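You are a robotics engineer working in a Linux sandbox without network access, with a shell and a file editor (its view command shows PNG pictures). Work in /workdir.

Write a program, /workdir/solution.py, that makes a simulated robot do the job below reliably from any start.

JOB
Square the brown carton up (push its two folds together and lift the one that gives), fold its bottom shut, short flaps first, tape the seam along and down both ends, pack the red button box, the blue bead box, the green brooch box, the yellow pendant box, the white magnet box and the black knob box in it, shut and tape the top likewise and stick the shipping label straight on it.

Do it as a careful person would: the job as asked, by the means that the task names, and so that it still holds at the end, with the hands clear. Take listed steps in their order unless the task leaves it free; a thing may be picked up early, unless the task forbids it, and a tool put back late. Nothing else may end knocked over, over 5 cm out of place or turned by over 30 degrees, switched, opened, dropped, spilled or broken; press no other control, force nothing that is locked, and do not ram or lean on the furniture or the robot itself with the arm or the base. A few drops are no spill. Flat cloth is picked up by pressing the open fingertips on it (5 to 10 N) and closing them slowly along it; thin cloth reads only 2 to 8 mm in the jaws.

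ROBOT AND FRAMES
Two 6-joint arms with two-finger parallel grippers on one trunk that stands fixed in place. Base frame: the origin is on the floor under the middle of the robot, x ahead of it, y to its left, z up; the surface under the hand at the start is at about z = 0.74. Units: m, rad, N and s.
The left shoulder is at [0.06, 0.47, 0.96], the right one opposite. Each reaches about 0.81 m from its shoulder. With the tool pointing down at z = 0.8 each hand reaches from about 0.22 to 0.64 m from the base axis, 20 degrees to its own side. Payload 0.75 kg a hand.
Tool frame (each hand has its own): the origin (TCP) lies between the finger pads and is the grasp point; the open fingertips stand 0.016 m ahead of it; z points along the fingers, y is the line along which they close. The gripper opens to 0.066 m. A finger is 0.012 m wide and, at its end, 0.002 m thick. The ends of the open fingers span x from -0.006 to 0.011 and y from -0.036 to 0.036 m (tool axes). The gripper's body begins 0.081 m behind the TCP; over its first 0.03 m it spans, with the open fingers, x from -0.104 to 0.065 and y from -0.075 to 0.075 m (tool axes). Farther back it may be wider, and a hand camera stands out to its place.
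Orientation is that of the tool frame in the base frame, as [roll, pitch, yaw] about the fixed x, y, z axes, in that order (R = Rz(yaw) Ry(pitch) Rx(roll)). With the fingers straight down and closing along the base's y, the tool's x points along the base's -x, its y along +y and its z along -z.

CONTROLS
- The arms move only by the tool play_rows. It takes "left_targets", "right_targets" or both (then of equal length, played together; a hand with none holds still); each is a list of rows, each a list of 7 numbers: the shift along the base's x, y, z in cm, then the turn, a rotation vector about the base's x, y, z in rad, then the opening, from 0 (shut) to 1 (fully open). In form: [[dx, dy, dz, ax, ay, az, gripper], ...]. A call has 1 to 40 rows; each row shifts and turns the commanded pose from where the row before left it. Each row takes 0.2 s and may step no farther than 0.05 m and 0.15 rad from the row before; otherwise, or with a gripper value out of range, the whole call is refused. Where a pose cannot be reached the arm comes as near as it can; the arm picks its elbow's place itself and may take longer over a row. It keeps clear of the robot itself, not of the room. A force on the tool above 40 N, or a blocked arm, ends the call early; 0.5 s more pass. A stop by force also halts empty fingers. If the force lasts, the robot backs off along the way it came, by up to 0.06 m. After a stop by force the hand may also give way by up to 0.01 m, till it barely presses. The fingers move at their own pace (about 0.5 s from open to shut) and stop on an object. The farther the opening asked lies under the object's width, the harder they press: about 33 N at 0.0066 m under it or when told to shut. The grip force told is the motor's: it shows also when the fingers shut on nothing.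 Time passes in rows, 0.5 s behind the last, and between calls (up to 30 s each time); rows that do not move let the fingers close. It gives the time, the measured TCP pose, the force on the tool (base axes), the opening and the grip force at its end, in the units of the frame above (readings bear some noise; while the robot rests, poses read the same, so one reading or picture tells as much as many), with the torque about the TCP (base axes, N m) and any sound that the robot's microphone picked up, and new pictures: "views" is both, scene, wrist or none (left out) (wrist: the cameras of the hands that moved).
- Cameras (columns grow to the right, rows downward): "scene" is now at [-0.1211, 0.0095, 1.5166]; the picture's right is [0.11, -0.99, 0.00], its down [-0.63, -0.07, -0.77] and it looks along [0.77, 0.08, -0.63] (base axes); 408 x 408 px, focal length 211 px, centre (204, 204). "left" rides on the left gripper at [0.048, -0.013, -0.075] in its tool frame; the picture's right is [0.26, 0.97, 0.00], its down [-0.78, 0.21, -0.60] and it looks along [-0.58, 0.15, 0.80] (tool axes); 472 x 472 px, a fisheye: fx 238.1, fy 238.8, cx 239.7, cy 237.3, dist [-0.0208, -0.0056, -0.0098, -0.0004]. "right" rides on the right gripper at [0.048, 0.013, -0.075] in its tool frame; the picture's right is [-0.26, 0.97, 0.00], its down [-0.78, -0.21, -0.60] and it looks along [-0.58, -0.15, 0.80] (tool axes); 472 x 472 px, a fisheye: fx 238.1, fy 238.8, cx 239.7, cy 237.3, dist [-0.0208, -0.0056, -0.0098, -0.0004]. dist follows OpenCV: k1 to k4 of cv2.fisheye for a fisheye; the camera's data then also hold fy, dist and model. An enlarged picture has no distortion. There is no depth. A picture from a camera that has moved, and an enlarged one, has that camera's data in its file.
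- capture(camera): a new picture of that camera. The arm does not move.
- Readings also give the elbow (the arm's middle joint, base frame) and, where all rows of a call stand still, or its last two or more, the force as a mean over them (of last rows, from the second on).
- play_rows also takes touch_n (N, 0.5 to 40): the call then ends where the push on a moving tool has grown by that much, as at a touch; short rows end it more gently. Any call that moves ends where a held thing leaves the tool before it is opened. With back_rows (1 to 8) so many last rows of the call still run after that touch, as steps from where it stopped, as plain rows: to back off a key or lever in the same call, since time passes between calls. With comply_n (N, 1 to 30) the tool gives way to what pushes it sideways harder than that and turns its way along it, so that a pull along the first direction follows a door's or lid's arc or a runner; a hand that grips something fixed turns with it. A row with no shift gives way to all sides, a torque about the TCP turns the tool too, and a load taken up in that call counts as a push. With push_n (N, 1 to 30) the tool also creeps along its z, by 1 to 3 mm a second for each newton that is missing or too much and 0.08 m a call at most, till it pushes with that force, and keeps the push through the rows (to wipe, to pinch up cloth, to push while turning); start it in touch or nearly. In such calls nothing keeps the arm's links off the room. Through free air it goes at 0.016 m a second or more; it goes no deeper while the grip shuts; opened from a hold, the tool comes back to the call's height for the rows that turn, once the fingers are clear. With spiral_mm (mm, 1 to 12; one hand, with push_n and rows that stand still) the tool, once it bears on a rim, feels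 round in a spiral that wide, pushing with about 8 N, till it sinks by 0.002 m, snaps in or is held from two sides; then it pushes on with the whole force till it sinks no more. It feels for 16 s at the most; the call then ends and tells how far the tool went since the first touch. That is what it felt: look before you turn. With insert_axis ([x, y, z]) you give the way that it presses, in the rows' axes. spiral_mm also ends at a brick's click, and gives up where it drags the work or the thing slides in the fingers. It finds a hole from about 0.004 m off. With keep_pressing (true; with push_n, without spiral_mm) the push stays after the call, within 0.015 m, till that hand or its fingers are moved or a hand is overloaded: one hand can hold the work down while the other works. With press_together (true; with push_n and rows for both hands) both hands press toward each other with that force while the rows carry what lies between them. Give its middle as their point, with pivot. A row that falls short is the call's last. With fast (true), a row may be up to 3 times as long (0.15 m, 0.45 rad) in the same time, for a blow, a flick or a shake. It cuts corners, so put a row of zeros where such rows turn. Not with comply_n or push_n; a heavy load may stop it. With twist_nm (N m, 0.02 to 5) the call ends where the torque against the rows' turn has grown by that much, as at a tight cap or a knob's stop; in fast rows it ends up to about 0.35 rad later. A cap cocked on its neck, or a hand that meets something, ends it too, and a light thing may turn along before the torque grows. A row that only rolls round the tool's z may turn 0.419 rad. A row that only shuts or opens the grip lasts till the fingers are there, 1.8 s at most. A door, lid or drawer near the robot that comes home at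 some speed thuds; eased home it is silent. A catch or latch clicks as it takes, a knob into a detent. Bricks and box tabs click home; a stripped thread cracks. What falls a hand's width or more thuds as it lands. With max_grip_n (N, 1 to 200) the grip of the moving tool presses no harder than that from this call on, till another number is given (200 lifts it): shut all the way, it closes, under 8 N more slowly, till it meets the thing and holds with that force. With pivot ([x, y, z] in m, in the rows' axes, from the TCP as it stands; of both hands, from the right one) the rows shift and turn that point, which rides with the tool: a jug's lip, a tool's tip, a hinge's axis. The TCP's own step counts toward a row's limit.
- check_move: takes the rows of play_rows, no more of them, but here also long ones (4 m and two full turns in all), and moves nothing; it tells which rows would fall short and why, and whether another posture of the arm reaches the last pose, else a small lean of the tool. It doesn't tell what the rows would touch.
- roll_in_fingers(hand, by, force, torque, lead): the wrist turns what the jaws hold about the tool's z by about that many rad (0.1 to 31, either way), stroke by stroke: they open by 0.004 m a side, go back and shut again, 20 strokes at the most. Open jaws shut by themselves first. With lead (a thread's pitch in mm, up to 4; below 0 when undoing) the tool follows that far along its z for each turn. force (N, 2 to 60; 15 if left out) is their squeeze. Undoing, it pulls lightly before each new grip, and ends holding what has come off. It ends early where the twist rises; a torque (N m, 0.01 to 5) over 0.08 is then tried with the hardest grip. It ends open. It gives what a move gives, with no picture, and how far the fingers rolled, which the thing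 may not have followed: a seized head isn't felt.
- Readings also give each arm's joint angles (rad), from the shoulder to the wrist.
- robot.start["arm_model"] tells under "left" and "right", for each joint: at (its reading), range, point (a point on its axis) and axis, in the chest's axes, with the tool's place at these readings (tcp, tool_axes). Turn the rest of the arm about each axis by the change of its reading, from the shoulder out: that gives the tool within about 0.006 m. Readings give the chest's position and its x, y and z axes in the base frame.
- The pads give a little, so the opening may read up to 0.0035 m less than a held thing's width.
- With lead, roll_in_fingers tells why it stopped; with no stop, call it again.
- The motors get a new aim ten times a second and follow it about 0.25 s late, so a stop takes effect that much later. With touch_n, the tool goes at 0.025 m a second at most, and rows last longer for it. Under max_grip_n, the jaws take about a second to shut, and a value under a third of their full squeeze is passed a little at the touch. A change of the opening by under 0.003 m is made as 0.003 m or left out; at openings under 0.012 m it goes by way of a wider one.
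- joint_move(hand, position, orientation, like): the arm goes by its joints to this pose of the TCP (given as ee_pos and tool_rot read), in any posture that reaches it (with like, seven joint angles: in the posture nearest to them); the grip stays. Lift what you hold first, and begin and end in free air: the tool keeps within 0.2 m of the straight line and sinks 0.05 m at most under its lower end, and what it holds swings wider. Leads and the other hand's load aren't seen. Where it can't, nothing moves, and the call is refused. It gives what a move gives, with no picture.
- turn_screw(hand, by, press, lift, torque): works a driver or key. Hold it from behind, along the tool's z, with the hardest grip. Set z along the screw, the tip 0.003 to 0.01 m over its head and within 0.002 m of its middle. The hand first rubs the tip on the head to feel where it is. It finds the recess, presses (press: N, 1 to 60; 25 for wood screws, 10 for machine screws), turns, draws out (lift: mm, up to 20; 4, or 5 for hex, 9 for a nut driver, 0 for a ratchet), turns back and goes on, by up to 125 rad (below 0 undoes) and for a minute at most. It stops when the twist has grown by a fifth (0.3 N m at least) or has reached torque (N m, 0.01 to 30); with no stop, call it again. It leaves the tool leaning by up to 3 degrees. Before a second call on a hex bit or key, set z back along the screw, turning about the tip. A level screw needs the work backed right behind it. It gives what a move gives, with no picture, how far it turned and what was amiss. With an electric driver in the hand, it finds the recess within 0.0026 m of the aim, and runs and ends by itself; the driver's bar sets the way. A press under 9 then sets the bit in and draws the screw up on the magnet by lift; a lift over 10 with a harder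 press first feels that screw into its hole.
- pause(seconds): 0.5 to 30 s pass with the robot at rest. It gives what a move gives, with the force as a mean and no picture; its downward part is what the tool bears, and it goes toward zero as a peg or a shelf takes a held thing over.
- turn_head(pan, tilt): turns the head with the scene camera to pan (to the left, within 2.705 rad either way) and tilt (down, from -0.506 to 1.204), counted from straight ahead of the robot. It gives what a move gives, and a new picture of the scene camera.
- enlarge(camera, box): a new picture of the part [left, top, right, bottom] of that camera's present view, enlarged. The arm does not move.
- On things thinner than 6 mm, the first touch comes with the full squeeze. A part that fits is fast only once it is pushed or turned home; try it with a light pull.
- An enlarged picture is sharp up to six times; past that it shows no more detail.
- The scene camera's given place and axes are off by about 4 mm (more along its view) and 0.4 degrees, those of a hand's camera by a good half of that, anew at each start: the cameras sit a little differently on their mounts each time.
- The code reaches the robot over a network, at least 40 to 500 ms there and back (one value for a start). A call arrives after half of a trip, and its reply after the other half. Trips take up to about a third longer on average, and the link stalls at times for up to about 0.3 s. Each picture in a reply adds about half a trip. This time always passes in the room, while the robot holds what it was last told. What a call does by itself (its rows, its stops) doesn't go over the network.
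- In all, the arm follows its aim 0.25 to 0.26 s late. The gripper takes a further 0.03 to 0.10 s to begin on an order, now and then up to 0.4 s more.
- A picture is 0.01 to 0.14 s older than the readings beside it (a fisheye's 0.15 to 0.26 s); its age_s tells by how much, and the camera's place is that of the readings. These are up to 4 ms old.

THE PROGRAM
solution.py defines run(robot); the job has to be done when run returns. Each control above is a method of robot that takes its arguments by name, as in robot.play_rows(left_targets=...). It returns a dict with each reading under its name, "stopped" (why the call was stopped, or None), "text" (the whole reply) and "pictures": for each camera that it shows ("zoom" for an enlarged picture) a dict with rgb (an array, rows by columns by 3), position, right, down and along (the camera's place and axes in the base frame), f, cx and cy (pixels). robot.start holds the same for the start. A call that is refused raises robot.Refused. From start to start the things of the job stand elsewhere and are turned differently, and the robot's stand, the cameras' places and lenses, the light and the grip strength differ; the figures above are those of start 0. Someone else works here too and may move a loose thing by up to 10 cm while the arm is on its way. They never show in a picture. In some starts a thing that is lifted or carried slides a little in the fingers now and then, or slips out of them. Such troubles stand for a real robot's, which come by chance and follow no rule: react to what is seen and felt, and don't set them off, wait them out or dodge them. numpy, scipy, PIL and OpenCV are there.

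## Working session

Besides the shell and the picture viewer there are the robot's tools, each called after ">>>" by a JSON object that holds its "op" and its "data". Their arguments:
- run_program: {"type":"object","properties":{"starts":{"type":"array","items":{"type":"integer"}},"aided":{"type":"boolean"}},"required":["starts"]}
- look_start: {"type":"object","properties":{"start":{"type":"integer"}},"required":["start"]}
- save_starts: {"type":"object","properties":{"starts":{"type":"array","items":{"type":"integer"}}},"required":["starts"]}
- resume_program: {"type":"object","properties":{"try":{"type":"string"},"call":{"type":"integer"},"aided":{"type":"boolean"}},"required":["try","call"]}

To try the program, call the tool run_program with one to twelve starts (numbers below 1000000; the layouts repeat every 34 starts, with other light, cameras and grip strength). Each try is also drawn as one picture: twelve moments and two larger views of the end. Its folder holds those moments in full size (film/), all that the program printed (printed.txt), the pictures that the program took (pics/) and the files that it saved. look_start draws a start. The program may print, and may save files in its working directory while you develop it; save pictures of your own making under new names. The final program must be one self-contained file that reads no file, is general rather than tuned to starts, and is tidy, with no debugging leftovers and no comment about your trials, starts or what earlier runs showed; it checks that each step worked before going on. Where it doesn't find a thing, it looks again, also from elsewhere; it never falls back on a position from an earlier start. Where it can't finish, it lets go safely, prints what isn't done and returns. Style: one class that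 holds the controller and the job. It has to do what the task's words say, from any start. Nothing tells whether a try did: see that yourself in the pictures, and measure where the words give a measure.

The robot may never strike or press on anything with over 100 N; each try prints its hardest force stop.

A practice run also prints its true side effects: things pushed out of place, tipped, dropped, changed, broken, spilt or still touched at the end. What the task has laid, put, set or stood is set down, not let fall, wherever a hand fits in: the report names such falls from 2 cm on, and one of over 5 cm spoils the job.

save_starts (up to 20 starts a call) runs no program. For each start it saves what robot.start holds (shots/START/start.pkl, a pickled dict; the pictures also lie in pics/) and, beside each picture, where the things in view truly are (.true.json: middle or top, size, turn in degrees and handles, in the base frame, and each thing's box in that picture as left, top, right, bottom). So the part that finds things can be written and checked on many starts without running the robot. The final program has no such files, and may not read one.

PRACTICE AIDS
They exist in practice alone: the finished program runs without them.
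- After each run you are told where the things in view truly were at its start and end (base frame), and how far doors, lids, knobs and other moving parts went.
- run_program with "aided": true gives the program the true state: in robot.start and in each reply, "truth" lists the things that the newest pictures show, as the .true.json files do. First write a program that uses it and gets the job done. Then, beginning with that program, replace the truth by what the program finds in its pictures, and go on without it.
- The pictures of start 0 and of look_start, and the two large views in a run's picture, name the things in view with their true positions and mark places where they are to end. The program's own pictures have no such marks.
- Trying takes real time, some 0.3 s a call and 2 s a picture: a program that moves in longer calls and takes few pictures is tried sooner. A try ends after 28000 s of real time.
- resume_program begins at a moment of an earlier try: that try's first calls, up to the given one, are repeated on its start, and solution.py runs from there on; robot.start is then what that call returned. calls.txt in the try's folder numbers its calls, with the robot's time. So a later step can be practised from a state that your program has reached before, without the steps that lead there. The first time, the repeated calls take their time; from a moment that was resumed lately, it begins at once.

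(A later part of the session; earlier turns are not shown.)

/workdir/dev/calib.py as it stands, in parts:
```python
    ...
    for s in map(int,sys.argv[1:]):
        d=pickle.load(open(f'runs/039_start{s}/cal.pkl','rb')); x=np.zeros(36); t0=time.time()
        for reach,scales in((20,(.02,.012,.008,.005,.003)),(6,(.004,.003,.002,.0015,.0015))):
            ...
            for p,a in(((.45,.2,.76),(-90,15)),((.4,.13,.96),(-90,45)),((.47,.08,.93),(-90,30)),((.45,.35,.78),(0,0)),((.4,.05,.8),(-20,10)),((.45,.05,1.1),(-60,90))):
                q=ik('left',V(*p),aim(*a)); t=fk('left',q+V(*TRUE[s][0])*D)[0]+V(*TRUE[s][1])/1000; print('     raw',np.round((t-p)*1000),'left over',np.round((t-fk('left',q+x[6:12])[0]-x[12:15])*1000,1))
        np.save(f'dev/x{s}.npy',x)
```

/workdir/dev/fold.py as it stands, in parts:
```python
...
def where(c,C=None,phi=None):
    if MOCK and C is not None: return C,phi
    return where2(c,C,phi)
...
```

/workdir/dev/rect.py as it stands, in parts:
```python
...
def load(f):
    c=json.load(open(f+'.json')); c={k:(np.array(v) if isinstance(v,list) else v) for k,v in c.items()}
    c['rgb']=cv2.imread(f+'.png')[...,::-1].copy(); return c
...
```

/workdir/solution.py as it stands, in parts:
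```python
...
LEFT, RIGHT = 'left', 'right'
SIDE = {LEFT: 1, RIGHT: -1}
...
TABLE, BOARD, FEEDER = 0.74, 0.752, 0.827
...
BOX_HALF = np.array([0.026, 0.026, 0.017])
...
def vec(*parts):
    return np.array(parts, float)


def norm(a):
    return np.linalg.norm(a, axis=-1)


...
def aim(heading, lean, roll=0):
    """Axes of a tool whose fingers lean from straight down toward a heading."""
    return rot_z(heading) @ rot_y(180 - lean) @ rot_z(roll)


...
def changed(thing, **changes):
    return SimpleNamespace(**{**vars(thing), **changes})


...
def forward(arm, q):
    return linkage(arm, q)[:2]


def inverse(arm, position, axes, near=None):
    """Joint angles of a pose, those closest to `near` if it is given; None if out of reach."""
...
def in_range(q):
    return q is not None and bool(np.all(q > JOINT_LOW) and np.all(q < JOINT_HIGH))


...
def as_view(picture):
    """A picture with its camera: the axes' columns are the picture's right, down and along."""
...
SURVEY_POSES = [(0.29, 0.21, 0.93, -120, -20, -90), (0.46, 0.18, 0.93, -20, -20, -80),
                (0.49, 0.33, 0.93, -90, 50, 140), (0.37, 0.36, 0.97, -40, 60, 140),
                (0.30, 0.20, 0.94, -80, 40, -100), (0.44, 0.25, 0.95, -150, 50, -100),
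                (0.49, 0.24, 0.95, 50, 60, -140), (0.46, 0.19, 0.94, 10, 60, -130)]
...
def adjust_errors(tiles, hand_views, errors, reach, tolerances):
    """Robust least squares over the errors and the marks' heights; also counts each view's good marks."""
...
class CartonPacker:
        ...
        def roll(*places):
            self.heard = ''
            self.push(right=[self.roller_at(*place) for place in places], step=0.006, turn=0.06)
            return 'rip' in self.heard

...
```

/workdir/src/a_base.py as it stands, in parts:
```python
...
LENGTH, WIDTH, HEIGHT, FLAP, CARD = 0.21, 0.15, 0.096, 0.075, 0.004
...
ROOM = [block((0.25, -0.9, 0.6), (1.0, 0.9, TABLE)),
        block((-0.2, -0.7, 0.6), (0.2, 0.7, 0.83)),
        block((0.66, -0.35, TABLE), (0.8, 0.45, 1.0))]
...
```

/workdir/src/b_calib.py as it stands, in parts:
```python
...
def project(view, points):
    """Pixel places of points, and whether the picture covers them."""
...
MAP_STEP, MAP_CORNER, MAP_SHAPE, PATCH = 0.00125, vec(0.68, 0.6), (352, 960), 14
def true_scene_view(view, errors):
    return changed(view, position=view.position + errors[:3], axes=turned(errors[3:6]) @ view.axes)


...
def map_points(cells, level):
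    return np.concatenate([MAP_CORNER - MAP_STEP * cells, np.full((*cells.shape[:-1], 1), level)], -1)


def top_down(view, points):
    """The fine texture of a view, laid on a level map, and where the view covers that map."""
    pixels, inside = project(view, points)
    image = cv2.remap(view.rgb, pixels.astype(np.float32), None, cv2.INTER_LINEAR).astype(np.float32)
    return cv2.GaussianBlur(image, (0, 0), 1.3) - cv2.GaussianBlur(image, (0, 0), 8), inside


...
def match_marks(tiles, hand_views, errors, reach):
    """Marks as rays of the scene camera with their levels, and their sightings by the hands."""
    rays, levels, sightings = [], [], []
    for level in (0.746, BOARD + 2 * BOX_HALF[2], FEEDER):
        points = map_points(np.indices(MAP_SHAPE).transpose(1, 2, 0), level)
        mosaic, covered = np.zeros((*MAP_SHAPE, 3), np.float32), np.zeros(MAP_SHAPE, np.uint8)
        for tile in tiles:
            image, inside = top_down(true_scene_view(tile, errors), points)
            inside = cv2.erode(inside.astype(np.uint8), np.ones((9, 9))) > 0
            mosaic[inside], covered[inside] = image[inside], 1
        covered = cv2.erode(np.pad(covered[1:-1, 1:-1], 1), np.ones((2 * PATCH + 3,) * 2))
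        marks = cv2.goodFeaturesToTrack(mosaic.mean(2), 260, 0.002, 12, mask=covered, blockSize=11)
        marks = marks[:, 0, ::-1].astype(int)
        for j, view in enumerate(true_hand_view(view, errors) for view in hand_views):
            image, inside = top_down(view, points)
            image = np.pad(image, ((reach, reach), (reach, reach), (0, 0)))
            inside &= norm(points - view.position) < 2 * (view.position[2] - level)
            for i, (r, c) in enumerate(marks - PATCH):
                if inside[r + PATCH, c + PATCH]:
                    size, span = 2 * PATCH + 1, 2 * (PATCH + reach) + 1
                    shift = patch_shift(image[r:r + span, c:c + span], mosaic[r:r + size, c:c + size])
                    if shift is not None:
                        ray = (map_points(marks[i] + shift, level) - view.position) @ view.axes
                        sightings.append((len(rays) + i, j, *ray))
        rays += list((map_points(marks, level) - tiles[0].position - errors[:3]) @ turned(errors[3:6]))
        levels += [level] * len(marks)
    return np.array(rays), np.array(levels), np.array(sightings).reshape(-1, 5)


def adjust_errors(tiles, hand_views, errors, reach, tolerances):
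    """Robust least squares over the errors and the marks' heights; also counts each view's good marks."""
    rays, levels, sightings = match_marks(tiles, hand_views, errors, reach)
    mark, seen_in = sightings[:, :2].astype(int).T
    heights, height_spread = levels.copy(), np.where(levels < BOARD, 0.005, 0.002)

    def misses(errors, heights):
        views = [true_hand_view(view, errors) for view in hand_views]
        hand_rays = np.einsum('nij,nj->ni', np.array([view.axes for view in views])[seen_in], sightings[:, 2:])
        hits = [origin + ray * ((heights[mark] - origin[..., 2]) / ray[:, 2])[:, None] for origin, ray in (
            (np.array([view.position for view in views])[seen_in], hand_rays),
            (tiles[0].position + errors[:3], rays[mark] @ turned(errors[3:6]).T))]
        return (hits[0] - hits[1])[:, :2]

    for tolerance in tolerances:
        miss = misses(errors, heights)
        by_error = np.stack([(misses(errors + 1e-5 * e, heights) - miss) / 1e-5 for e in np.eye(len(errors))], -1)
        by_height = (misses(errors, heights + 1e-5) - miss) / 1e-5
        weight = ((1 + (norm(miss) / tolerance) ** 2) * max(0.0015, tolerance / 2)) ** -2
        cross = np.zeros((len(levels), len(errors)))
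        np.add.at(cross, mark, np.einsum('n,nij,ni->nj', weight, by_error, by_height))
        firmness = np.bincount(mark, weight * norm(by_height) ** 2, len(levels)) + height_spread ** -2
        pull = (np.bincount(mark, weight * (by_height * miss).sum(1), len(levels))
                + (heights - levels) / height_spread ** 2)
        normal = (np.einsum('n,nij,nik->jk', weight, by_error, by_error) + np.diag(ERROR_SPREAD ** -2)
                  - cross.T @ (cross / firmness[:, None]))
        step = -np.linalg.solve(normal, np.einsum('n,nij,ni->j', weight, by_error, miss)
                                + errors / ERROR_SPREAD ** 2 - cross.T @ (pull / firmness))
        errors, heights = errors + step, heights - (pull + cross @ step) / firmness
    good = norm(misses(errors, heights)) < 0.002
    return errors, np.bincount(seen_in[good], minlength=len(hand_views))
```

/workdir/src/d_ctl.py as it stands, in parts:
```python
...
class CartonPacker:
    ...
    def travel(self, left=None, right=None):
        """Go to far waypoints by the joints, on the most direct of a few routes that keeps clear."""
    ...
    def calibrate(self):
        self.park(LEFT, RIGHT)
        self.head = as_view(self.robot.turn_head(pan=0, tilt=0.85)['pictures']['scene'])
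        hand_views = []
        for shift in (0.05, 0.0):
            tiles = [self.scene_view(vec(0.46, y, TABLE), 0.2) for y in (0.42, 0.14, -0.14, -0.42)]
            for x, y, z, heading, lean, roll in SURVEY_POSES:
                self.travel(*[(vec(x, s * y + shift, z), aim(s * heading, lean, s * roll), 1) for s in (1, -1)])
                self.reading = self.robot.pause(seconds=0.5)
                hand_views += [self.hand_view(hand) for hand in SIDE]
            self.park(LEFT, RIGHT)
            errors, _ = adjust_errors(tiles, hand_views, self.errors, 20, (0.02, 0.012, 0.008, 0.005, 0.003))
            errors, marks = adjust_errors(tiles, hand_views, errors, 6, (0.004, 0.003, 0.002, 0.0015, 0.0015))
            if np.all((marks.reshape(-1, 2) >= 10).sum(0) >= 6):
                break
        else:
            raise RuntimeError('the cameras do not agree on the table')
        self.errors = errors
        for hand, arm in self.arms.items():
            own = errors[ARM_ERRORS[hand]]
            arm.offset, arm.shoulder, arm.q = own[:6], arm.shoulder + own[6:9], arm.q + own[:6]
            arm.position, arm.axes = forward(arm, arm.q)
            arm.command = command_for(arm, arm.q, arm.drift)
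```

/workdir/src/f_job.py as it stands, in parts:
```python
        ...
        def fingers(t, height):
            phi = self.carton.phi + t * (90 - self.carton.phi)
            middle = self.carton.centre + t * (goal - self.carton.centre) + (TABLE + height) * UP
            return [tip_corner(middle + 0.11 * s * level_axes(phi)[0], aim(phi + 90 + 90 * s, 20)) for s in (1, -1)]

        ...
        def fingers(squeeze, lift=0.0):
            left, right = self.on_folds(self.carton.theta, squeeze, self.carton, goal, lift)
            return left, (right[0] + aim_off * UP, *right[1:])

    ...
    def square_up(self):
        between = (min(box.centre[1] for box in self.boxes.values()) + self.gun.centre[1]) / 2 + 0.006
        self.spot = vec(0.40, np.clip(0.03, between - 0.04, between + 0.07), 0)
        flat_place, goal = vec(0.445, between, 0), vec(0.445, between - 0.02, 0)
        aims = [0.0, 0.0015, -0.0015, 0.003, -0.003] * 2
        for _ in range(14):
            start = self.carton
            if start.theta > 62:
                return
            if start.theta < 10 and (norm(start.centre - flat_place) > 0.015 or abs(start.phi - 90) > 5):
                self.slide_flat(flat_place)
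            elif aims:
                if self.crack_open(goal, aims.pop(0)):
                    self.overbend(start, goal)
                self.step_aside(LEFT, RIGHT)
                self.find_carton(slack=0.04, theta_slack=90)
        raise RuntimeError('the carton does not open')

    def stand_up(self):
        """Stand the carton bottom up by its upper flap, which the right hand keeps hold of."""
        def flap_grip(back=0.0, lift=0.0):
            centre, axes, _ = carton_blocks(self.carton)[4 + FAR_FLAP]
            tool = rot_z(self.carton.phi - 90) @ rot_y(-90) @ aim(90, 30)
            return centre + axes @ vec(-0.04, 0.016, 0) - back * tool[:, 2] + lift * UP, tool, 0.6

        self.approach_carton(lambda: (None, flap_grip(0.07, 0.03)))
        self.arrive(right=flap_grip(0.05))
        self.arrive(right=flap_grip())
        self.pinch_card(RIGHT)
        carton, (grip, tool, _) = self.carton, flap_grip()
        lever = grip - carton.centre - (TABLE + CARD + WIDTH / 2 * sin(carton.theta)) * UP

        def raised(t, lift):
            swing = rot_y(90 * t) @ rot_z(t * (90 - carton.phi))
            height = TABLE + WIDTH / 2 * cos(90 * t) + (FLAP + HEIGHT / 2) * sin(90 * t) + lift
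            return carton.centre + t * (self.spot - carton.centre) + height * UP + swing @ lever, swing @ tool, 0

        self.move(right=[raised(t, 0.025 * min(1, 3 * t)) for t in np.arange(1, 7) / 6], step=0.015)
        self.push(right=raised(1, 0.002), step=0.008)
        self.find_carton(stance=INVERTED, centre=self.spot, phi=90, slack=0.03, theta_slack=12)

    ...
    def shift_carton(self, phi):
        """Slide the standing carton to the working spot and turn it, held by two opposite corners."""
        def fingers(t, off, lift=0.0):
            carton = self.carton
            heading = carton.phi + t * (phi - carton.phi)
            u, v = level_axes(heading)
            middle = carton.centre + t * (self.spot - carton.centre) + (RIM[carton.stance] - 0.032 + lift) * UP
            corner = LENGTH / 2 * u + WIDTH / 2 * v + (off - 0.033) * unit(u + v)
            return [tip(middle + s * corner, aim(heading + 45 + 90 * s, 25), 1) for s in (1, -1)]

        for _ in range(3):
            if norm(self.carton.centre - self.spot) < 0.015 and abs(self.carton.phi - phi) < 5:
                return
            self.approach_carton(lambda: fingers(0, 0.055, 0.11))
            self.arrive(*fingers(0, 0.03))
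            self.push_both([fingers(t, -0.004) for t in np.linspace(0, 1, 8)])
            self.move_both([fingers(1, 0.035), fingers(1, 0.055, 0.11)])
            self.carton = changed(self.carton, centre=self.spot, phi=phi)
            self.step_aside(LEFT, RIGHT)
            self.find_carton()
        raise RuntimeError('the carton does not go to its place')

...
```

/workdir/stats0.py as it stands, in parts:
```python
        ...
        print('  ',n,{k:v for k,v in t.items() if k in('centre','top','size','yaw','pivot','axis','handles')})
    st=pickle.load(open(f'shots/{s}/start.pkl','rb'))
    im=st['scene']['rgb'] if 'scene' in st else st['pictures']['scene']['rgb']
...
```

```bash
        s.find_carton(); v = s.scene_view(s.on_top(0, 0, -.02), .16); t = s.true_thing('shipping label', 180); s.note('stuck', [v], s.carton, t)
        s.say('LABEL', mm((t.centre - s.on_top(0, 0, 0)) @ np.c_[(*level_axes(s.carton.phi), UP)]), wrap(t.phi - s.carton.phi, 180), t.tilt, loud=True)


def run(robot):
    faulthandler.dump_traceback_later(LIMIT, exit=True, file=open('hang.txt', 'w'))
    s = globals()[CLASS](robot); t0 = time.time(); k = 0
    if RESUME: vars(s).update(pickle.load(open(f'/workdir/runs/{RESUME}/state{FIRST}.pkl', 'rb')))
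    try:
        for k, action in list(enumerate(a for _, actions in s.steps() for a in actions))[FIRST:LAST]:
            pickle.dump(s.state(), open(f'state{k}.pkl', 'wb')); s.say('==', k, action.__name__, f'real {time.time() - t0:.0f}')
            s.attempt(action, tries=TRIES)
        pickle.dump(s.state(), open(f'state{k + 1}.pkl', 'wb')); s.say('END', s.show(s.true_carton(s.carton)), f'real {time.time() - t0:.0f}', loud=True)
    except Exception as e:
        s.say('FAILED', k, repr(e)[:200], [f'{f.name}:{f.lineno}' for f in traceback.extract_tb(e.__traceback__)][2:6], s.carton and s.show(s.true_carton(s.carton)), loud=True)
        if MOCK: print('FAILED', k, repr(e)[:200], [f'{f.name}:{f.lineno}' for f in traceback.extract_tb(e.__traceback__)][2:], file=sys.stderr)
        elif s.carton: s.note('fail', [s.scene_view(s.carton.centre + .85 * UP, .3)], None, None)
    finally:
        faulthandler.cancel_dump_traceback_later(); pickle.dump(s.data, open('data.pkl', 'wb'))


LIMIT, CLASS, RESUME, FIRST, LAST, TRIES = 3000, 'Aided', None, 0, 99, 1
E
cat > mk.sh <<'E'
#!/bin/bash
# ./mk.sh "LAST=3; RESUME='066_start4'; FIRST=2"   -> dev build ; ./mk.sh final -> real program
cd /workdir
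if [ "$1" = final ]; then cat src/*.py > solution.py; else cat src/*.py dev/wrap.py > solution.py; echo "$1" >> solution.py; shift; for f in "$@"; do cat $f >> solution.py; done; fi
python3 -m py_compile solution.py
E
cat > dev/mock2.py <<'E'
"""dry run: python3 dev/mock2.py START...  (perfect tracking; warns of near collisions, singular wrists, long reach)"""
import sys,os,io,contextlib,pickle,json,numpy as np
from scipy.spatial.transform import Rotation as Rot
os.makedirs(f'/tmp/mock{os.getpid()}',exist_ok=True); os.chdir(f'/tmp/mock{os.getpid()}')
sys.path.insert(0,'/workdir'); import solution as S
from solution import *
class Robot:
    class Refused(Exception): pass
    def __init__(s,start):
        st=pickle.load(open(f'/workdir/shots/{start}/start.pkl','rb')); s.pics=st['pictures']
        s.truth=[t for c in ('scene','left','right') for t in json.load(open(f'/workdir/shots/{start}/pics/000_{c}.true.json'))['things']]
        s.q={h:np.array(st[h+'_joint angles'])[[0,1,3,4,5,6]] for h in SIDE}; s.w={h:.066 for h in SIDE}; s.t=0; s.n=0; s.pic=0
        s.arm={h:SimpleNamespace(side=k,shoulder=vec(.06,.47*k,.96)) for h,k in SIDE.items()}; s.start=s.reply()
        t=[t for t in s.truth if 'inside' in t['name']][0]; u,v=level_axes(t['yaw']+180)
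        s.start['carton']=SimpleNamespace(stance=LYING,centre=vec(*t['top'][:2],0)+.042*v-.075*u,phi=t['yaw']+180,theta=2,flaps=[0]*4)
    def reply(s):
        s.n+=1; r={'stopped':None,'text':'heard: rip','time_s':s.t,'truth':s.truth,'pictures':{**s.pics,'zoom':s.pics['scene']}}
        for h in SIDE:
            p,R=forward(s.arm[h],s.q[h]); r.update({h+'_ee_pos':p,h+'_tool_rot':Rot.from_matrix(R).as_euler('xyz'),h+'_ft_force':np.zeros(3),h+'_grip_width':s.w[h],h+'_grasp_force':0.,h+'_joint angles':np.insert(s.q[h],2,0)})
        return r
    def __getattr__(s,n):
        s.pic+=n in('enlarge','capture'); return lambda **k: s.reply()
W={}
def warn(kind,tag,val,start):
    k=(tag,kind); W.setdefault(k,{}); W[k][start]=min(val,W[k].get(start,9))
class Mocked(Aided):
    def calibrate(s):
        S.adjust_errors=lambda *a:(np.zeros(36),np.full(16,99)); super().calibrate()
    def play(s,paths,touching=(),**k):
        tag=S.caller(); n=max(map(len,paths.values())); things=s.obstacles(); nc=len(things)
        c=s.carton; s.carton=None; things=s.obstacles(); s.carton=c
        for i in range(n):
            for h,p in paths.items():
                q,g=p[i]; step=np.abs(q-R.q[h]).max(); R.q[h]=q; R.w[h]=g*.066 if g else .051 if 'box' in tag else .022 if 'gun' in tag else .003
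                if q[4]<.25: warn('q5 '+h,tag,q[4],START)
                if step>.35: warn('-jstep '+h,tag,-step,START)
                m=np.minimum(q-JOINT_LOW,JOINT_HIGH-q)
                if m.min()<.08: warn(f'limit{m.argmin()} '+h,tag,m.min(),START)
                d=norm(linkage(s.arms[h],q)[3]-s.arms[h].shoulder)
                if d>.582: warn('-reach '+h,tag,-d,START)
            if i%2 and i<n-1: continue
            B={h:arm_blocks(s.arms[h],R.q[h],R.w[h]/.066,s.arms[h].load) for h in SIDE}
            g=clearance(skin(B[LEFT]),B[RIGHT])
            if g<.015: warn('arms',tag,g,START)
            for h in paths:
                body=skin(B[h][:5]+B[h][-1:]); g=clearance(body,things)
                if g<.012: warn('things '+h,tag,g,START)
                if c and 'travel' in tag or 'aside' in tag or 'approach' in tag:
                    g=clearance(skin(B[h]),s.obstacles())
                    if g<.01: warn('travel '+h,tag,g,START)
        R.t+=.6+.2*n; CartonPacker.play(s,paths,touching,**k)
S.Mocked=Mocked; S.CLASS='Mocked'
for START in sys.argv[1:]:
    R=Robot(START)
    with contextlib.redirect_stdout(io.StringIO()): run(R)
    print(START,round(R.t),'s',R.n,'calls',R.pic,'pics',end='; ')
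print()
for k,v in W.items(): print(*k,' '.join(f'{a}:{b:.3f}' for a,b in sorted(v.items(),key=lambda x:x[1])[:5]),f'({len(v)})')
E
./mk.sh "" && time timeout 500 python3 dev/mock2.py 4
```

```text
4 9 s 11 calls 6 pics; 
park:583/travel -reach right 4:-0.592 (1)FAILED 0 RuntimeError('a hand cannot reach its place') ['calibrate:28', 'calibrate:606', 'travel:559']

real	0m0.670s
user	0m0.672s
sys	0m0.084s
```

```bash
cd /workdir && wc -l src/* && python3 - <<'E'
from solution import *
arm={h:SimpleNamespace(side=k,shoulder=vec(.06,.47*k,.96)) for h,k in SIDE.items()}
for x,y,z,a,l,r in SURVEY_POSES:
    o=[]
    for sh in (0,.03,.05,.1):
        p,R=vec(x,-y+sh,z),aim(-a,l,-r); q=inverse(arm[RIGHT],p,R); o.append((round(norm(p-.2*R[:,2]-arm[RIGHT].shoulder),3),in_range(q)))
    print(o,inverse(arm[RIGHT],vec(x,-y,z),R))
import time
for s in (4,2,16):
    d=pickle.load(open(f'runs/039_start{s}/cal.pkl','rb')); t0=time.time()
    tiles=[as_view(t) for t in d['scene']]; hv=[changed(as_view(v['pic']),hand=v['h'],arm=arm[v['h']],q=v['q']) for v in d['views']]
    e,_=adjust_errors(tiles,hv,np.zeros(36),20,(0.02, 0.012, 0.008, 0.005, 0.003)); e,m=adjust_errors(tiles,hv,e,6,(0.004, 0.003, 0.002, 0.0015, 0.0015))
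    print(s,m.reshape(-1,2).T,np.abs(e-np.load(f'dev/x{s}.npy')).max(),time.time()-t0)
E
```

```text
  262 src/a_base.py
  140 src/b_calib.py
  220 src/d_ctl.py
  527 src/f_job.py
    1 src/z_tail.py
 1150 total
[(np.float64(0.406), True), (np.float64(0.43), True), (np.float64(0.447), True), (np.float64(0.489), True)] [ 1.021  0.151  1.867 -0.317  1.309  0.608]
[(np.float64(0.582), True), (np.float64(0.599), True), (np.float64(0.61), False), (np.float64(0.641), False)] [0.594 0.821 0.759 0.088 1.899 1.655]
[(np.float64(0.441), True), (np.float64(0.441), True), (np.float64(0.443), True), (np.float64(0.45), True)] [-0.031  0.404  1.706  0.936  1.256  1.823]
[(np.float64(0.209), True), (np.float64(0.211), True), (np.float64(0.214), True), (np.float64(0.231), True)] [-0.008 -0.373  2.635  1.632  0.598  1.792]
[(np.float64(0.293), True), (np.float64(0.309), True), (np.float64(0.32), True), (np.float64(0.353), True)] [ 0.583 -0.147  2.329  0.896  0.641  0.278]
[(np.float64(0.545), True), (np.float64(0.554), True), (np.float64(0.561), True), (np.float64(0.58), True)] [ 0.273  0.71   1.097  0.63   1.95  -0.551]
[(np.float64(0.491), True), (np.float64(0.514), True), (np.float64(0.529), True), (np.float64(0.569), True)] [ 0.85   0.572  1.447 -1.036  1.472 -1.807]
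[(np.float64(0.394), True), (np.float64(0.418), True), (np.float64(0.434), True), (np.float64(0.477), True)] [ 0.934  0.318  1.922 -1.377  0.911 -1.966]
4 [[61 52 26 30 66 19 61 60]
 [12 11  4 21 25  4 16 12]] 0.0012589521264083185 15.775758981704712
2 [[39 24 13 21 32 13 21 26]
 [31  1  9  5 30  1  4 18]] 0.0008661274385606691 15.518043518066406
16 [[60 41 27 35 43 20 54 58]
 [13 17  6  1  4  0  4  5]] 0.001205150503205285 15.999868869781494
```

```bash
cd /workdir && python3 - <<'E'
import re
p='src/b_calib.py'; s=open(p).read()
s=s.replace('''def top_down(view, points):
    """The fine texture of a view, laid on a level map, and where the view covers that map."""
    pixels, inside = project(view, points)
    image = cv2.remap(view.rgb, pixels.astype(np.float32), None, cv2.INTER_LINEAR).astype(np.float32)
    return cv2.GaussianBlur(image, (0, 0), 1.3) - cv2.GaussianBlur(image, (0, 0), 8), inside
''','''def top_down(view, level):
    """The fine texture of a view laid on a level map, and where the view covers that map steeply."""
    points = map_points(4 * np.indices(np.array(MAP_SHAPE) // 4).transpose(1, 2, 0) + 1.5, level)
    pixels, inside = project(view, points)
    inside &= norm(points - view.position) < 2.2 * (view.position[2] - level)
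    pixels, inside = (cv2.resize(part.astype(np.float32), MAP_SHAPE[::-1]) for part in (pixels, inside))
    image = cv2.remap(view.rgb, pixels, None, cv2.INTER_LINEAR).astype(np.float32)
    return cv2.GaussianBlur(image, (0, 0), 1.3) - cv2.blur(cv2.blur(image, (19, 19)), (19, 19)), inside == 1
''')
s=s.replace("        points = map_points(np.indices(MAP_SHAPE).transpose(1, 2, 0), level)\n","")
s=s.replace("top_down(true_scene_view(tile, errors), points)","top_down(true_scene_view(tile, errors), level)").replace("top_down(view, points)","top_down(view, level)")
s=s.replace("            inside &= norm(points - view.position) < 2 * (view.position[2] - level)\n","")
s=s.replace("for level in (0.746, BOARD + 2 * BOX_HALF[2], FEEDER):","for level, count in ((0.746, 700), (BOARD + 2 * BOX_HALF[2], 200), (FEEDER, 200)):").replace("260, 0.002, 12","count, 0.0005, 12")
s=re.sub(r"# Left hand poses.*?\nMAP_STEP",'''# Hand poses that spread the joints widely: x, the left y, the right y, z, heading, lean and roll.
SURVEY_POSES = [(0.29, 0.21, -0.11, 0.93, -120, -20, -90), (0.46, 0.18, -0.18, 0.93, -20, -20, -80),
                (0.49, 0.33, -0.12, 0.93, -90, 50, 140), (0.37, 0.36, -0.2, 0.97, -40, 60, 140),
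                (0.30, 0.20, -0.12, 0.94, -80, 40, -100), (0.44, 0.25, -0.15, 0.95, -150, 50, -100),
                (0.49, 0.24, -0.14, 0.95, 50, 60, -140), (0.46, 0.21, -0.09, 0.94, 10, 60, -130)]
MAP_STEP''',s,flags=re.S)
open(p,'w').write(s)
p='src/d_ctl.py'; s=open(p).read()
s=s.replace("for shift in (0.05, 0.0):","for rise in (0.0, 0.015):").replace('''            for x, y, z, heading, lean, roll in SURVEY_POSES:
                self.travel(*[(vec(x, s * y + shift, z), aim(s * heading, lean, s * roll), 1) for s in (1, -1)])
''','''            for x, left_y, right_y, z, heading, lean, roll in SURVEY_POSES:
                self.travel((vec(x, left_y, z + rise), aim(heading, lean, roll), 1),
                            (vec(x, right_y, z + rise), aim(-heading, lean, -roll), 1))
''').replace(">= 10).sum(0) >= 6",">= 8).sum(0) >= 6")
open(p,'w').write(s)
E
./mk.sh "" && python3 - <<'E'
from solution import *
arm={h:SimpleNamespace(side=k,shoulder=vec(.06,.47*k,.96)) for h,k in SIDE.items()}
for s in (4,2,16):
    d=pickle.load(open(f'runs/039_start{s}/cal.pkl','rb')); t0=time.time()
    tiles=[as_view(t) for t in d['scene']]; hv=[changed(as_view(v['pic']),hand=v['h'],arm=arm[v['h']],q=v['q']) for v in d['views']]
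    e,_=adjust_errors(tiles,hv,np.zeros(36),20,(0.02, 0.012, 0.008, 0.005, 0.003)); e,m=adjust_errors(tiles,hv,e,6,(0.004, 0.003, 0.002, 0.0015, 0.0015))
    print(s,m.reshape(-1,2).T,np.abs(e-np.load(f'dev/x{s}.npy')).max(),time.time()-t0); print(np.degrees(e[6:12]),e[12:15]*1000,np.degrees(e[21:27]),e[27:30]*1000)
E
time timeout 500 python3 dev/mock2.py 4
```

```text
4 [[125  93  49  46 128  35  77  95]
 [ 65  52  12   2  86  50  32  53]] 0.004113130881195089 16.01927900314331
[-1.223 -0.399  0.329  3.276  1.209  0.26 ] [ 4.972  3.872 -0.817] [ 0.225  0.13  -0.396  0.089 -2.406  1.515] [-5.638 -2.059 -2.256]
2 [[ 42  19  51  32  52  18  34  31]
 [ 88  41  76  64 106  53  38  58]] 0.006248954543512592 15.804748773574829
[-0.037  0.171 -0.631  2.642 -3.919  1.544] [-6.62   1.376 -0.509] [-1.171 -0.519  0.476  0.101  1.763 -1.313] [ 6.136  0.106 -4.379]
16 [[146  86  77  80 107  45  94 123]
 [ 57  35  11  21  64  33  33  47]] 0.023430766792032313 16.651421785354614
[-0.255 -0.288 -0.113 -0.547  0.704 -1.699] [ 1.747 -1.054 -2.962] [-0.204 -0.669  0.06   2.128 -2.331  4.161] [-1.899 -1.016 -3.822]
4 136 s 100 calls 35 pics; 
park:584/travel -reach right 4:-0.592 (1)
calibrate:607/travel q5 right 4:0.189 (1)
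calibrate:607/travel limit3 right 4:0.060 (1)
stand_up:728/arrive things right 4:0.000 (1)
stand_up:739/move -jstep right 4:-0.382 (1)FAILED 5 RuntimeError('a hand cannot reach its place') ['shut_end:1136', 'shift_carton:838', 'approach_carton:630', 'travel:560']

real	0m2.013s
user	0m2.041s
sys	0m0.168s
```

```bash
cd /workdir && python3 - <<'E'
p='src/b_calib.py'; s=open(p).read()
s=s.replace("    heights, height_spread = levels.copy(), np.where(levels < BOARD, 0.005, 0.002)\n","    heights, low = levels.copy(), levels < BOARD\n")
s=s.replace("        miss = misses(errors, heights)\n","""        # A low mark lies either on the table or on a board or the flat carton, 12 mm higher.
        expected = levels + low * 0.0058 * np.tanh((heights - levels) / 0.002)
        height_spread = np.where(low, 1.5 * tolerance, 0.002)
        miss = misses(errors, heights)
""")
s=s.replace("+ (heights - levels) / height_spread","+ (heights - expected) / height_spread")
open(p,'w').write(s)
E
./mk.sh "" && cat > dev/tcal.py <<'E'
import sys; sys.path.insert(0,'/workdir')
from solution import *
import cProfile
arm={h:SimpleNamespace(side=k,shoulder=vec(.06,.47*k,.96)) for h,k in SIDE.items()}
TRUE={4:([-.95,-.47,.48,3.23,1.12,0],[6.5,3.4,0]),16:([.15,-.07,-.12,-.56,.65,-.46],[1.7,-.6,-.7]),10:([-.61,.13,.03,1.95,.74,-.2],[2.8,1.9,1.2])}
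for s in map(int,sys.argv[1:]):
    d=pickle.load(open(f'runs/039_start{s}/cal.pkl','rb')); t0=time.time()
    tiles=[as_view(t) for t in d['scene']]; hv=[changed(as_view(v['pic']),hand=v['h'],arm=arm[v['h']],q=v['q']) for v in d['views']]
    e,_=adjust_errors(tiles,hv,np.zeros(36),20,(0.02, 0.012, 0.008, 0.005, 0.003)); t1=time.time(); e,m=adjust_errors(tiles,hv,e,6,(0.004, 0.003, 0.002, 0.0015, 0.0015))
    print(s,m.reshape(-1,2).sum(0),t1-t0,time.time()-t1,'scene',e[:3]*1000,np.degrees(e[3:6])); print('  ',np.degrees(e[6:12]),e[12:15]*1000,np.degrees(e[21:27]),e[27:30]*1000)
    if s in TRUE:
        o=[]
        for p,a in(((.45,.2,.76),(-90,15)),((.4,.13,.96),(-90,45)),((.47,.08,.93),(-90,30)),((.45,.35,.78),(0,0)),((.4,.05,.8),(-20,10)),((.45,.05,1.1),(-60,90))):
            q=inverse(arm[LEFT],vec(*p),aim(*a)); o.append(np.round((forward(arm[LEFT],q+np.radians(TRUE[s][0]))[0]+vec(*TRUE[s][1])/1000-forward(arm[LEFT],q+e[6:12])[0]-e[12:15])*1000,1))
        print('   left over',*o)
E
python3 dev/tcal.py 4 10 16 2 14
```

```text
4 [609 358] 9.833553552627563 6.302474021911621 scene [ 1.293 -3.54  -3.422] [ 0.037 -0.198  0.582]
   [-1.047 -0.437  0.354  3.354  1.175  0.38 ] [ 5.243  4.745 -0.26 ] [ 0.218  0.118 -0.344  0.092 -2.403  1.5  ] [-6.071 -2.48  -0.184]
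   left over [ 0.4 -1.4 -0.1] [ 0.3 -1.4 -0.5] [ 0.5 -1.5 -0.3] [ 0.5 -1.5  0. ] [ 0.5 -1.3 -0. ] [ 0.2 -1.8 -0.7]
10 [704 292] 10.062622785568237 6.432660102844238 scene [-5.448 -2.072 -0.25 ] [-0.084  0.277 -0.394]
   [-0.6    0.046  0.091  2.03   0.777 -3.168] [0.009 2.501 1.553] [-0.304  0.307 -0.139  1.332  1.827  0.909] [ 3.478 -1.175  0.689]
   left over [ 3.1 -0.4 -0.8] [ 3.2 -0.5 -0.8] [ 3.3 -0.5 -0.9] [ 3.2 -0.4 -0.7] [ 3.2 -0.6 -0.8] [ 3.1 -0.8 -0.9]
16 [750 345] 10.308039903640747 7.741822242736816 scene [ 1.558  2.074 -7.424] [ 0.14  -0.366  0.431]
   [-0.113 -0.172 -0.13  -0.484  0.661 -1.562] [ 1.672 -0.23  -2.357] [-0.252 -0.234 -0.109  2.128 -2.272  4.135] [-2.668 -1.097 -1.29 ]
   left over [-1.5 -1.8  0.7] [-1.5 -1.7  0.6] [-1.7 -2.   0.5] [-0.8 -1.9  0.9] [-1.9 -1.6  0.7] [-1.8 -2.4  0.5]
2 [220 467] 10.767442226409912 6.848094940185547 scene [ 1.67  -0.679 -1.141] [-0.047  0.028 -0.864]
   [-0.153  0.332 -0.635  2.527 -3.989  1.414] [-6.621  1.567 -1.327] [-0.842 -0.398  0.476  0.208  1.763 -1.093] [ 5.552 -1.132 -1.21 ]
14 [856 354] 10.162789344787598 6.155565500259399 scene [ 1.561  0.63  -1.623] [-0.031 -0.028 -0.254]
   [-0.31   0.094 -0.482  0.741 -0.124  1.301] [-2.388  1.506 -0.701] [-0.496 -0.217  0.115  2.395 -0.844  3.029] [ 1.388 -1.909 -0.473]
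```

```bash
cd /workdir && cat > dev/sub.py <<'E'
def sub(p,*pairs):
    p='/workdir/'+p; s=open(p).read()
    for a,b in zip(pairs[::2],pairs[1::2]):
        assert s.count(a)>=1,('missing',a); s=s.replace(a,b)
    open(p,'w').write(s)
E
python3 - <<'E'
from dev.sub import sub
sub('src/a_base.py','(0.2, 0.7, 0.83)','(0.18, 0.7, 0.83)')
sub('src/f_job.py','vec(-0.04, 0.016, 0)','vec(-0.04, 0.008, 0)','flap_grip(0.05)','flap_grip(0.055)','vec(0.445, between - 0.02, 0)','vec(0.455, between - 0.02, 0)',
"corner = LENGTH / 2 * u + WIDTH / 2 * v + (off","corner = (LENGTH / 2 + lift) * u + WIDTH / 2 * v + (off",'fingers(0, 0.055, 0.11)','fingers(0, 0.04, 0.04)','fingers(1, 0.055, 0.11)','fingers(1, 0.04, 0.04)')
E
./mk.sh "" && time timeout 500 python3 dev/mock2.py 4 0 18 2>&1; python3 - <<'E'
from solution import *
arm={h:SimpleNamespace(side=k,shoulder=vec(.06,.47*k,.96)) for h,k in SIDE.items()}
for x,_,y,z,a,l,r in SURVEY_POSES: print(inverse(arm[RIGHT],vec(x,y,z),aim(-a,l,-r)))
E
```

```text
FAILED 15 RuntimeError('a hand cannot reach its place') ['<lambda>:1150', 'pack_box:1064', 'approach_carton:633', 'travel:563']
FAILED 12 RuntimeError('a hand cannot reach its place') ['<lambda>:1150', 'pack_box:1064', 'approach_carton:633', 'travel:563']
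4 357 s 230 calls 64 pics; 0 636 s 373 calls 89 pics; 18 303 s 191 calls 55 pics; 
park:587/travel -reach right 4:-0.592 0:-0.589 (2)
calibrate:610/travel q5 right 4:0.189 0:0.189 18:0.189 (3)
calibrate:610/travel limit3 right 4:0.060 0:0.060 18:0.060 (3)
stand_up:742/move -jstep right 18:-0.644 4:-0.404 (2)
fetch_gun:890/travel travel right 4:0.006 (1)
lay_tape:956/roll q5 right 0:0.120 4:0.240 (2)
hold_top:931/travel arms 0:0.007 4:0.007 18:0.007 (3)
hold_top:932/arrive arms 0:0.001 4:0.001 18:0.001 (3)
hold_top:933/push arms 18:0.005 0:0.005 4:0.005 (3)
lay_tape:961/arrive arms 18:0.012 4:0.012 0:0.012 (3)
lay_tape:962/roll arms 4:0.000 0:0.000 18:0.000 (3)
lay_tape:963/roll arms 4:0.000 0:0.000 18:0.000 (3)
lay_tape:964/move arms 18:0.000 0:0.000 4:0.000 (3)
return_gun:907/travel travel right 4:0.002 (1)
roll_over:989/arrive things right 0:0.000 4:0.010 (2)
pick_box:1036/move q5 left 0:0.130 4:0.190 (2)
pick_box:1037/grip q5 left 0:0.130 4:0.190 (2)
pack_box:1064/approach_carton -reach left 0:-0.600 4:-0.597 (2)
pack_box:1065/arrive -reach left 4:-0.591 0:-0.586 (2)
pack_box:1071/move -reach left 4:-0.597 0:-0.582 (2)
pick_box:1034/approach -reach left 4:-0.586 0:-0.582 (2)
crack_open:679/move things right 0:0.003 18:0.003 (2)
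crack_open:680/push things right 18:0.003 0:0.003 (2)
crack_open:682/push things right 0:0.008 18:0.008 (2)
overbend:699/push_both things left 0:0.012 (1)
stand_up:742/move -reach right 0:-0.595 (1)
stand_up:743/push -reach right 0:-0.593 (1)
fold_flaps:796/withdraw -reach right 0:-0.588 (1)
shift_carton:844/move_both -reach right 0:-0.591 (1)
shift_carton:841/approach_carton -reach right 0:-0.591 (1)
shift_carton:842/arrive -reach right 0:-0.582 (1)
roll_over:990/push -reach right 0:-0.587 (1)
roll_over:991/push_both -reach right 0:-0.587 (1)
roll_over:990/push things right 0:0.000 (1)
roll_over:991/push_both things right 0:0.004 (1)
pick_box:1041/move q5 left 0:0.219 (1)
pack_box:1064/approach_carton limit4 left 0:0.007 (1)
pick_box:1034/approach travel left 0:0.000 (1)
pick_box:1034/approach things left 0:0.001 (1)
pick_box:1035/arrive things left 0:0.001 (1)
pick_box:1036/move things left 0:0.001 (1)
pick_box:1037/grip things left 0:0.001 (1)
pick_box:1041/move things left 0:0.001 (1)
pack_box:1064/approach_carton things left 0:0.007 (1)
pack_box:1064/approach_carton travel left 0:0.007 (1)
straighten_flaps:1083/approach_carton -reach right 0:-0.599 (1)
straighten_flaps:1084/arrive -reach right 0:-0.600 (1)
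straighten_flaps:1085/push_both -reach right 0:-0.605 (1)
straighten_flaps:1085/push_both limit1 right 0:0.064 (1)
pinch_card:749/grip -reach right 0:-0.585 (1)
fold_flaps:815/arrive -reach right 0:-0.589 (1)
lay_tape:957/move q5 right 0:0.140 (1)
lay_tape:957/move -jstep right 0:-0.593 18:-0.372 (2)
lay_tape:964/move q5 right 0:0.202 (1)
stick_label:1119/withdraw things right 0:0.000 (1)
step_aside:582/travel things right 0:0.000 (1)
step_aside:582/travel travel right 0:0.000 (1)
stand_up:742/move q5 right 18:0.232 (1)
shift_carton:842/arrive -reach left 18:-0.591 (1)
shift_carton:843/push_both -reach left 18:-0.589 (1)
fetch_gun:881/arrive q5 right 18:0.137 (1)
fetch_gun:882/arrive q5 right 18:0.065 (1)
fetch_gun:882/arrive -jstep right 18:-0.398 (1)
fetch_gun:883/grip q5 right 18:0.069 (1)
fetch_gun:889/move q5 right 18:0.107 (1)
fetch_gun:889/move -jstep right 18:-1.340 (1)
return_gun:907/travel q5 right 18:0.210 (1)
return_gun:908/push q5 right 18:0.075 (1)
return_gun:908/push -jstep right 18:-0.582 (1)
return_gun:910/withdraw q5 right 18:0.079 (1)
return_gun:910/withdraw -jstep right 18:-0.701 (1)
shift_carton:844/move_both -reach left 18:-0.583 (1)
spread_flaps:1015/push_both -reach left 18:-0.595 (1)
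spread_flaps:1016/move_both -reach left 18:-0.594 (1)
[ 1.134  0.421  1.46  -0.286  1.471  0.669]
[0.594 0.821 0.759 0.088 1.899 1.655]
[0.429 0.529 1.492 1.007 0.968 2.157]
[ 0.73  -0.162  2.443 -2.994  0.189  0.569]
[0.798 0.009 2.15  0.812 0.522 0.524]
[ 0.443  0.877  0.785  0.748  1.955 -0.312]
[ 0.968  0.869  0.898 -1.001  1.7   -1.963]
[ 1.061  0.548  1.527 -1.219  1.057 -2.123]
real	0m18.372s
user	0m16.929s
sys	0m1.593s
```

```bash
cd /workdir && python3 - <<'E'
from solution import *
ims=[]
for s in range(20):
    st=pickle.load(open(f'shots/{s}/start.pkl','rb')); v=as_view(st['pictures']['scene'])
    G=np.stack([*np.meshgrid(.8-np.arange(210)*.003,.66-np.arange(440)*.003,indexing='ij'),np.full((210,440),.74)],-1)
    im=cv2.remap(v.rgb,project(v,G)[0].astype(np.float32),None,cv2.INTER_CUBIC)[...,::-1].copy()
    for x in(.25,.3,.66): 
        r=int((.8-x)/.003); im[r,::8]=(0,255,255)
    cv2.putText(im,str(s),(4,20),0,.7,(0,255,255),2); ims.append(im)
cv2.imwrite('v.png',np.vstack([np.hstack(ims[i:i+4]) for i in range(0,20,4)]))
E
```

```text
(no output)
```

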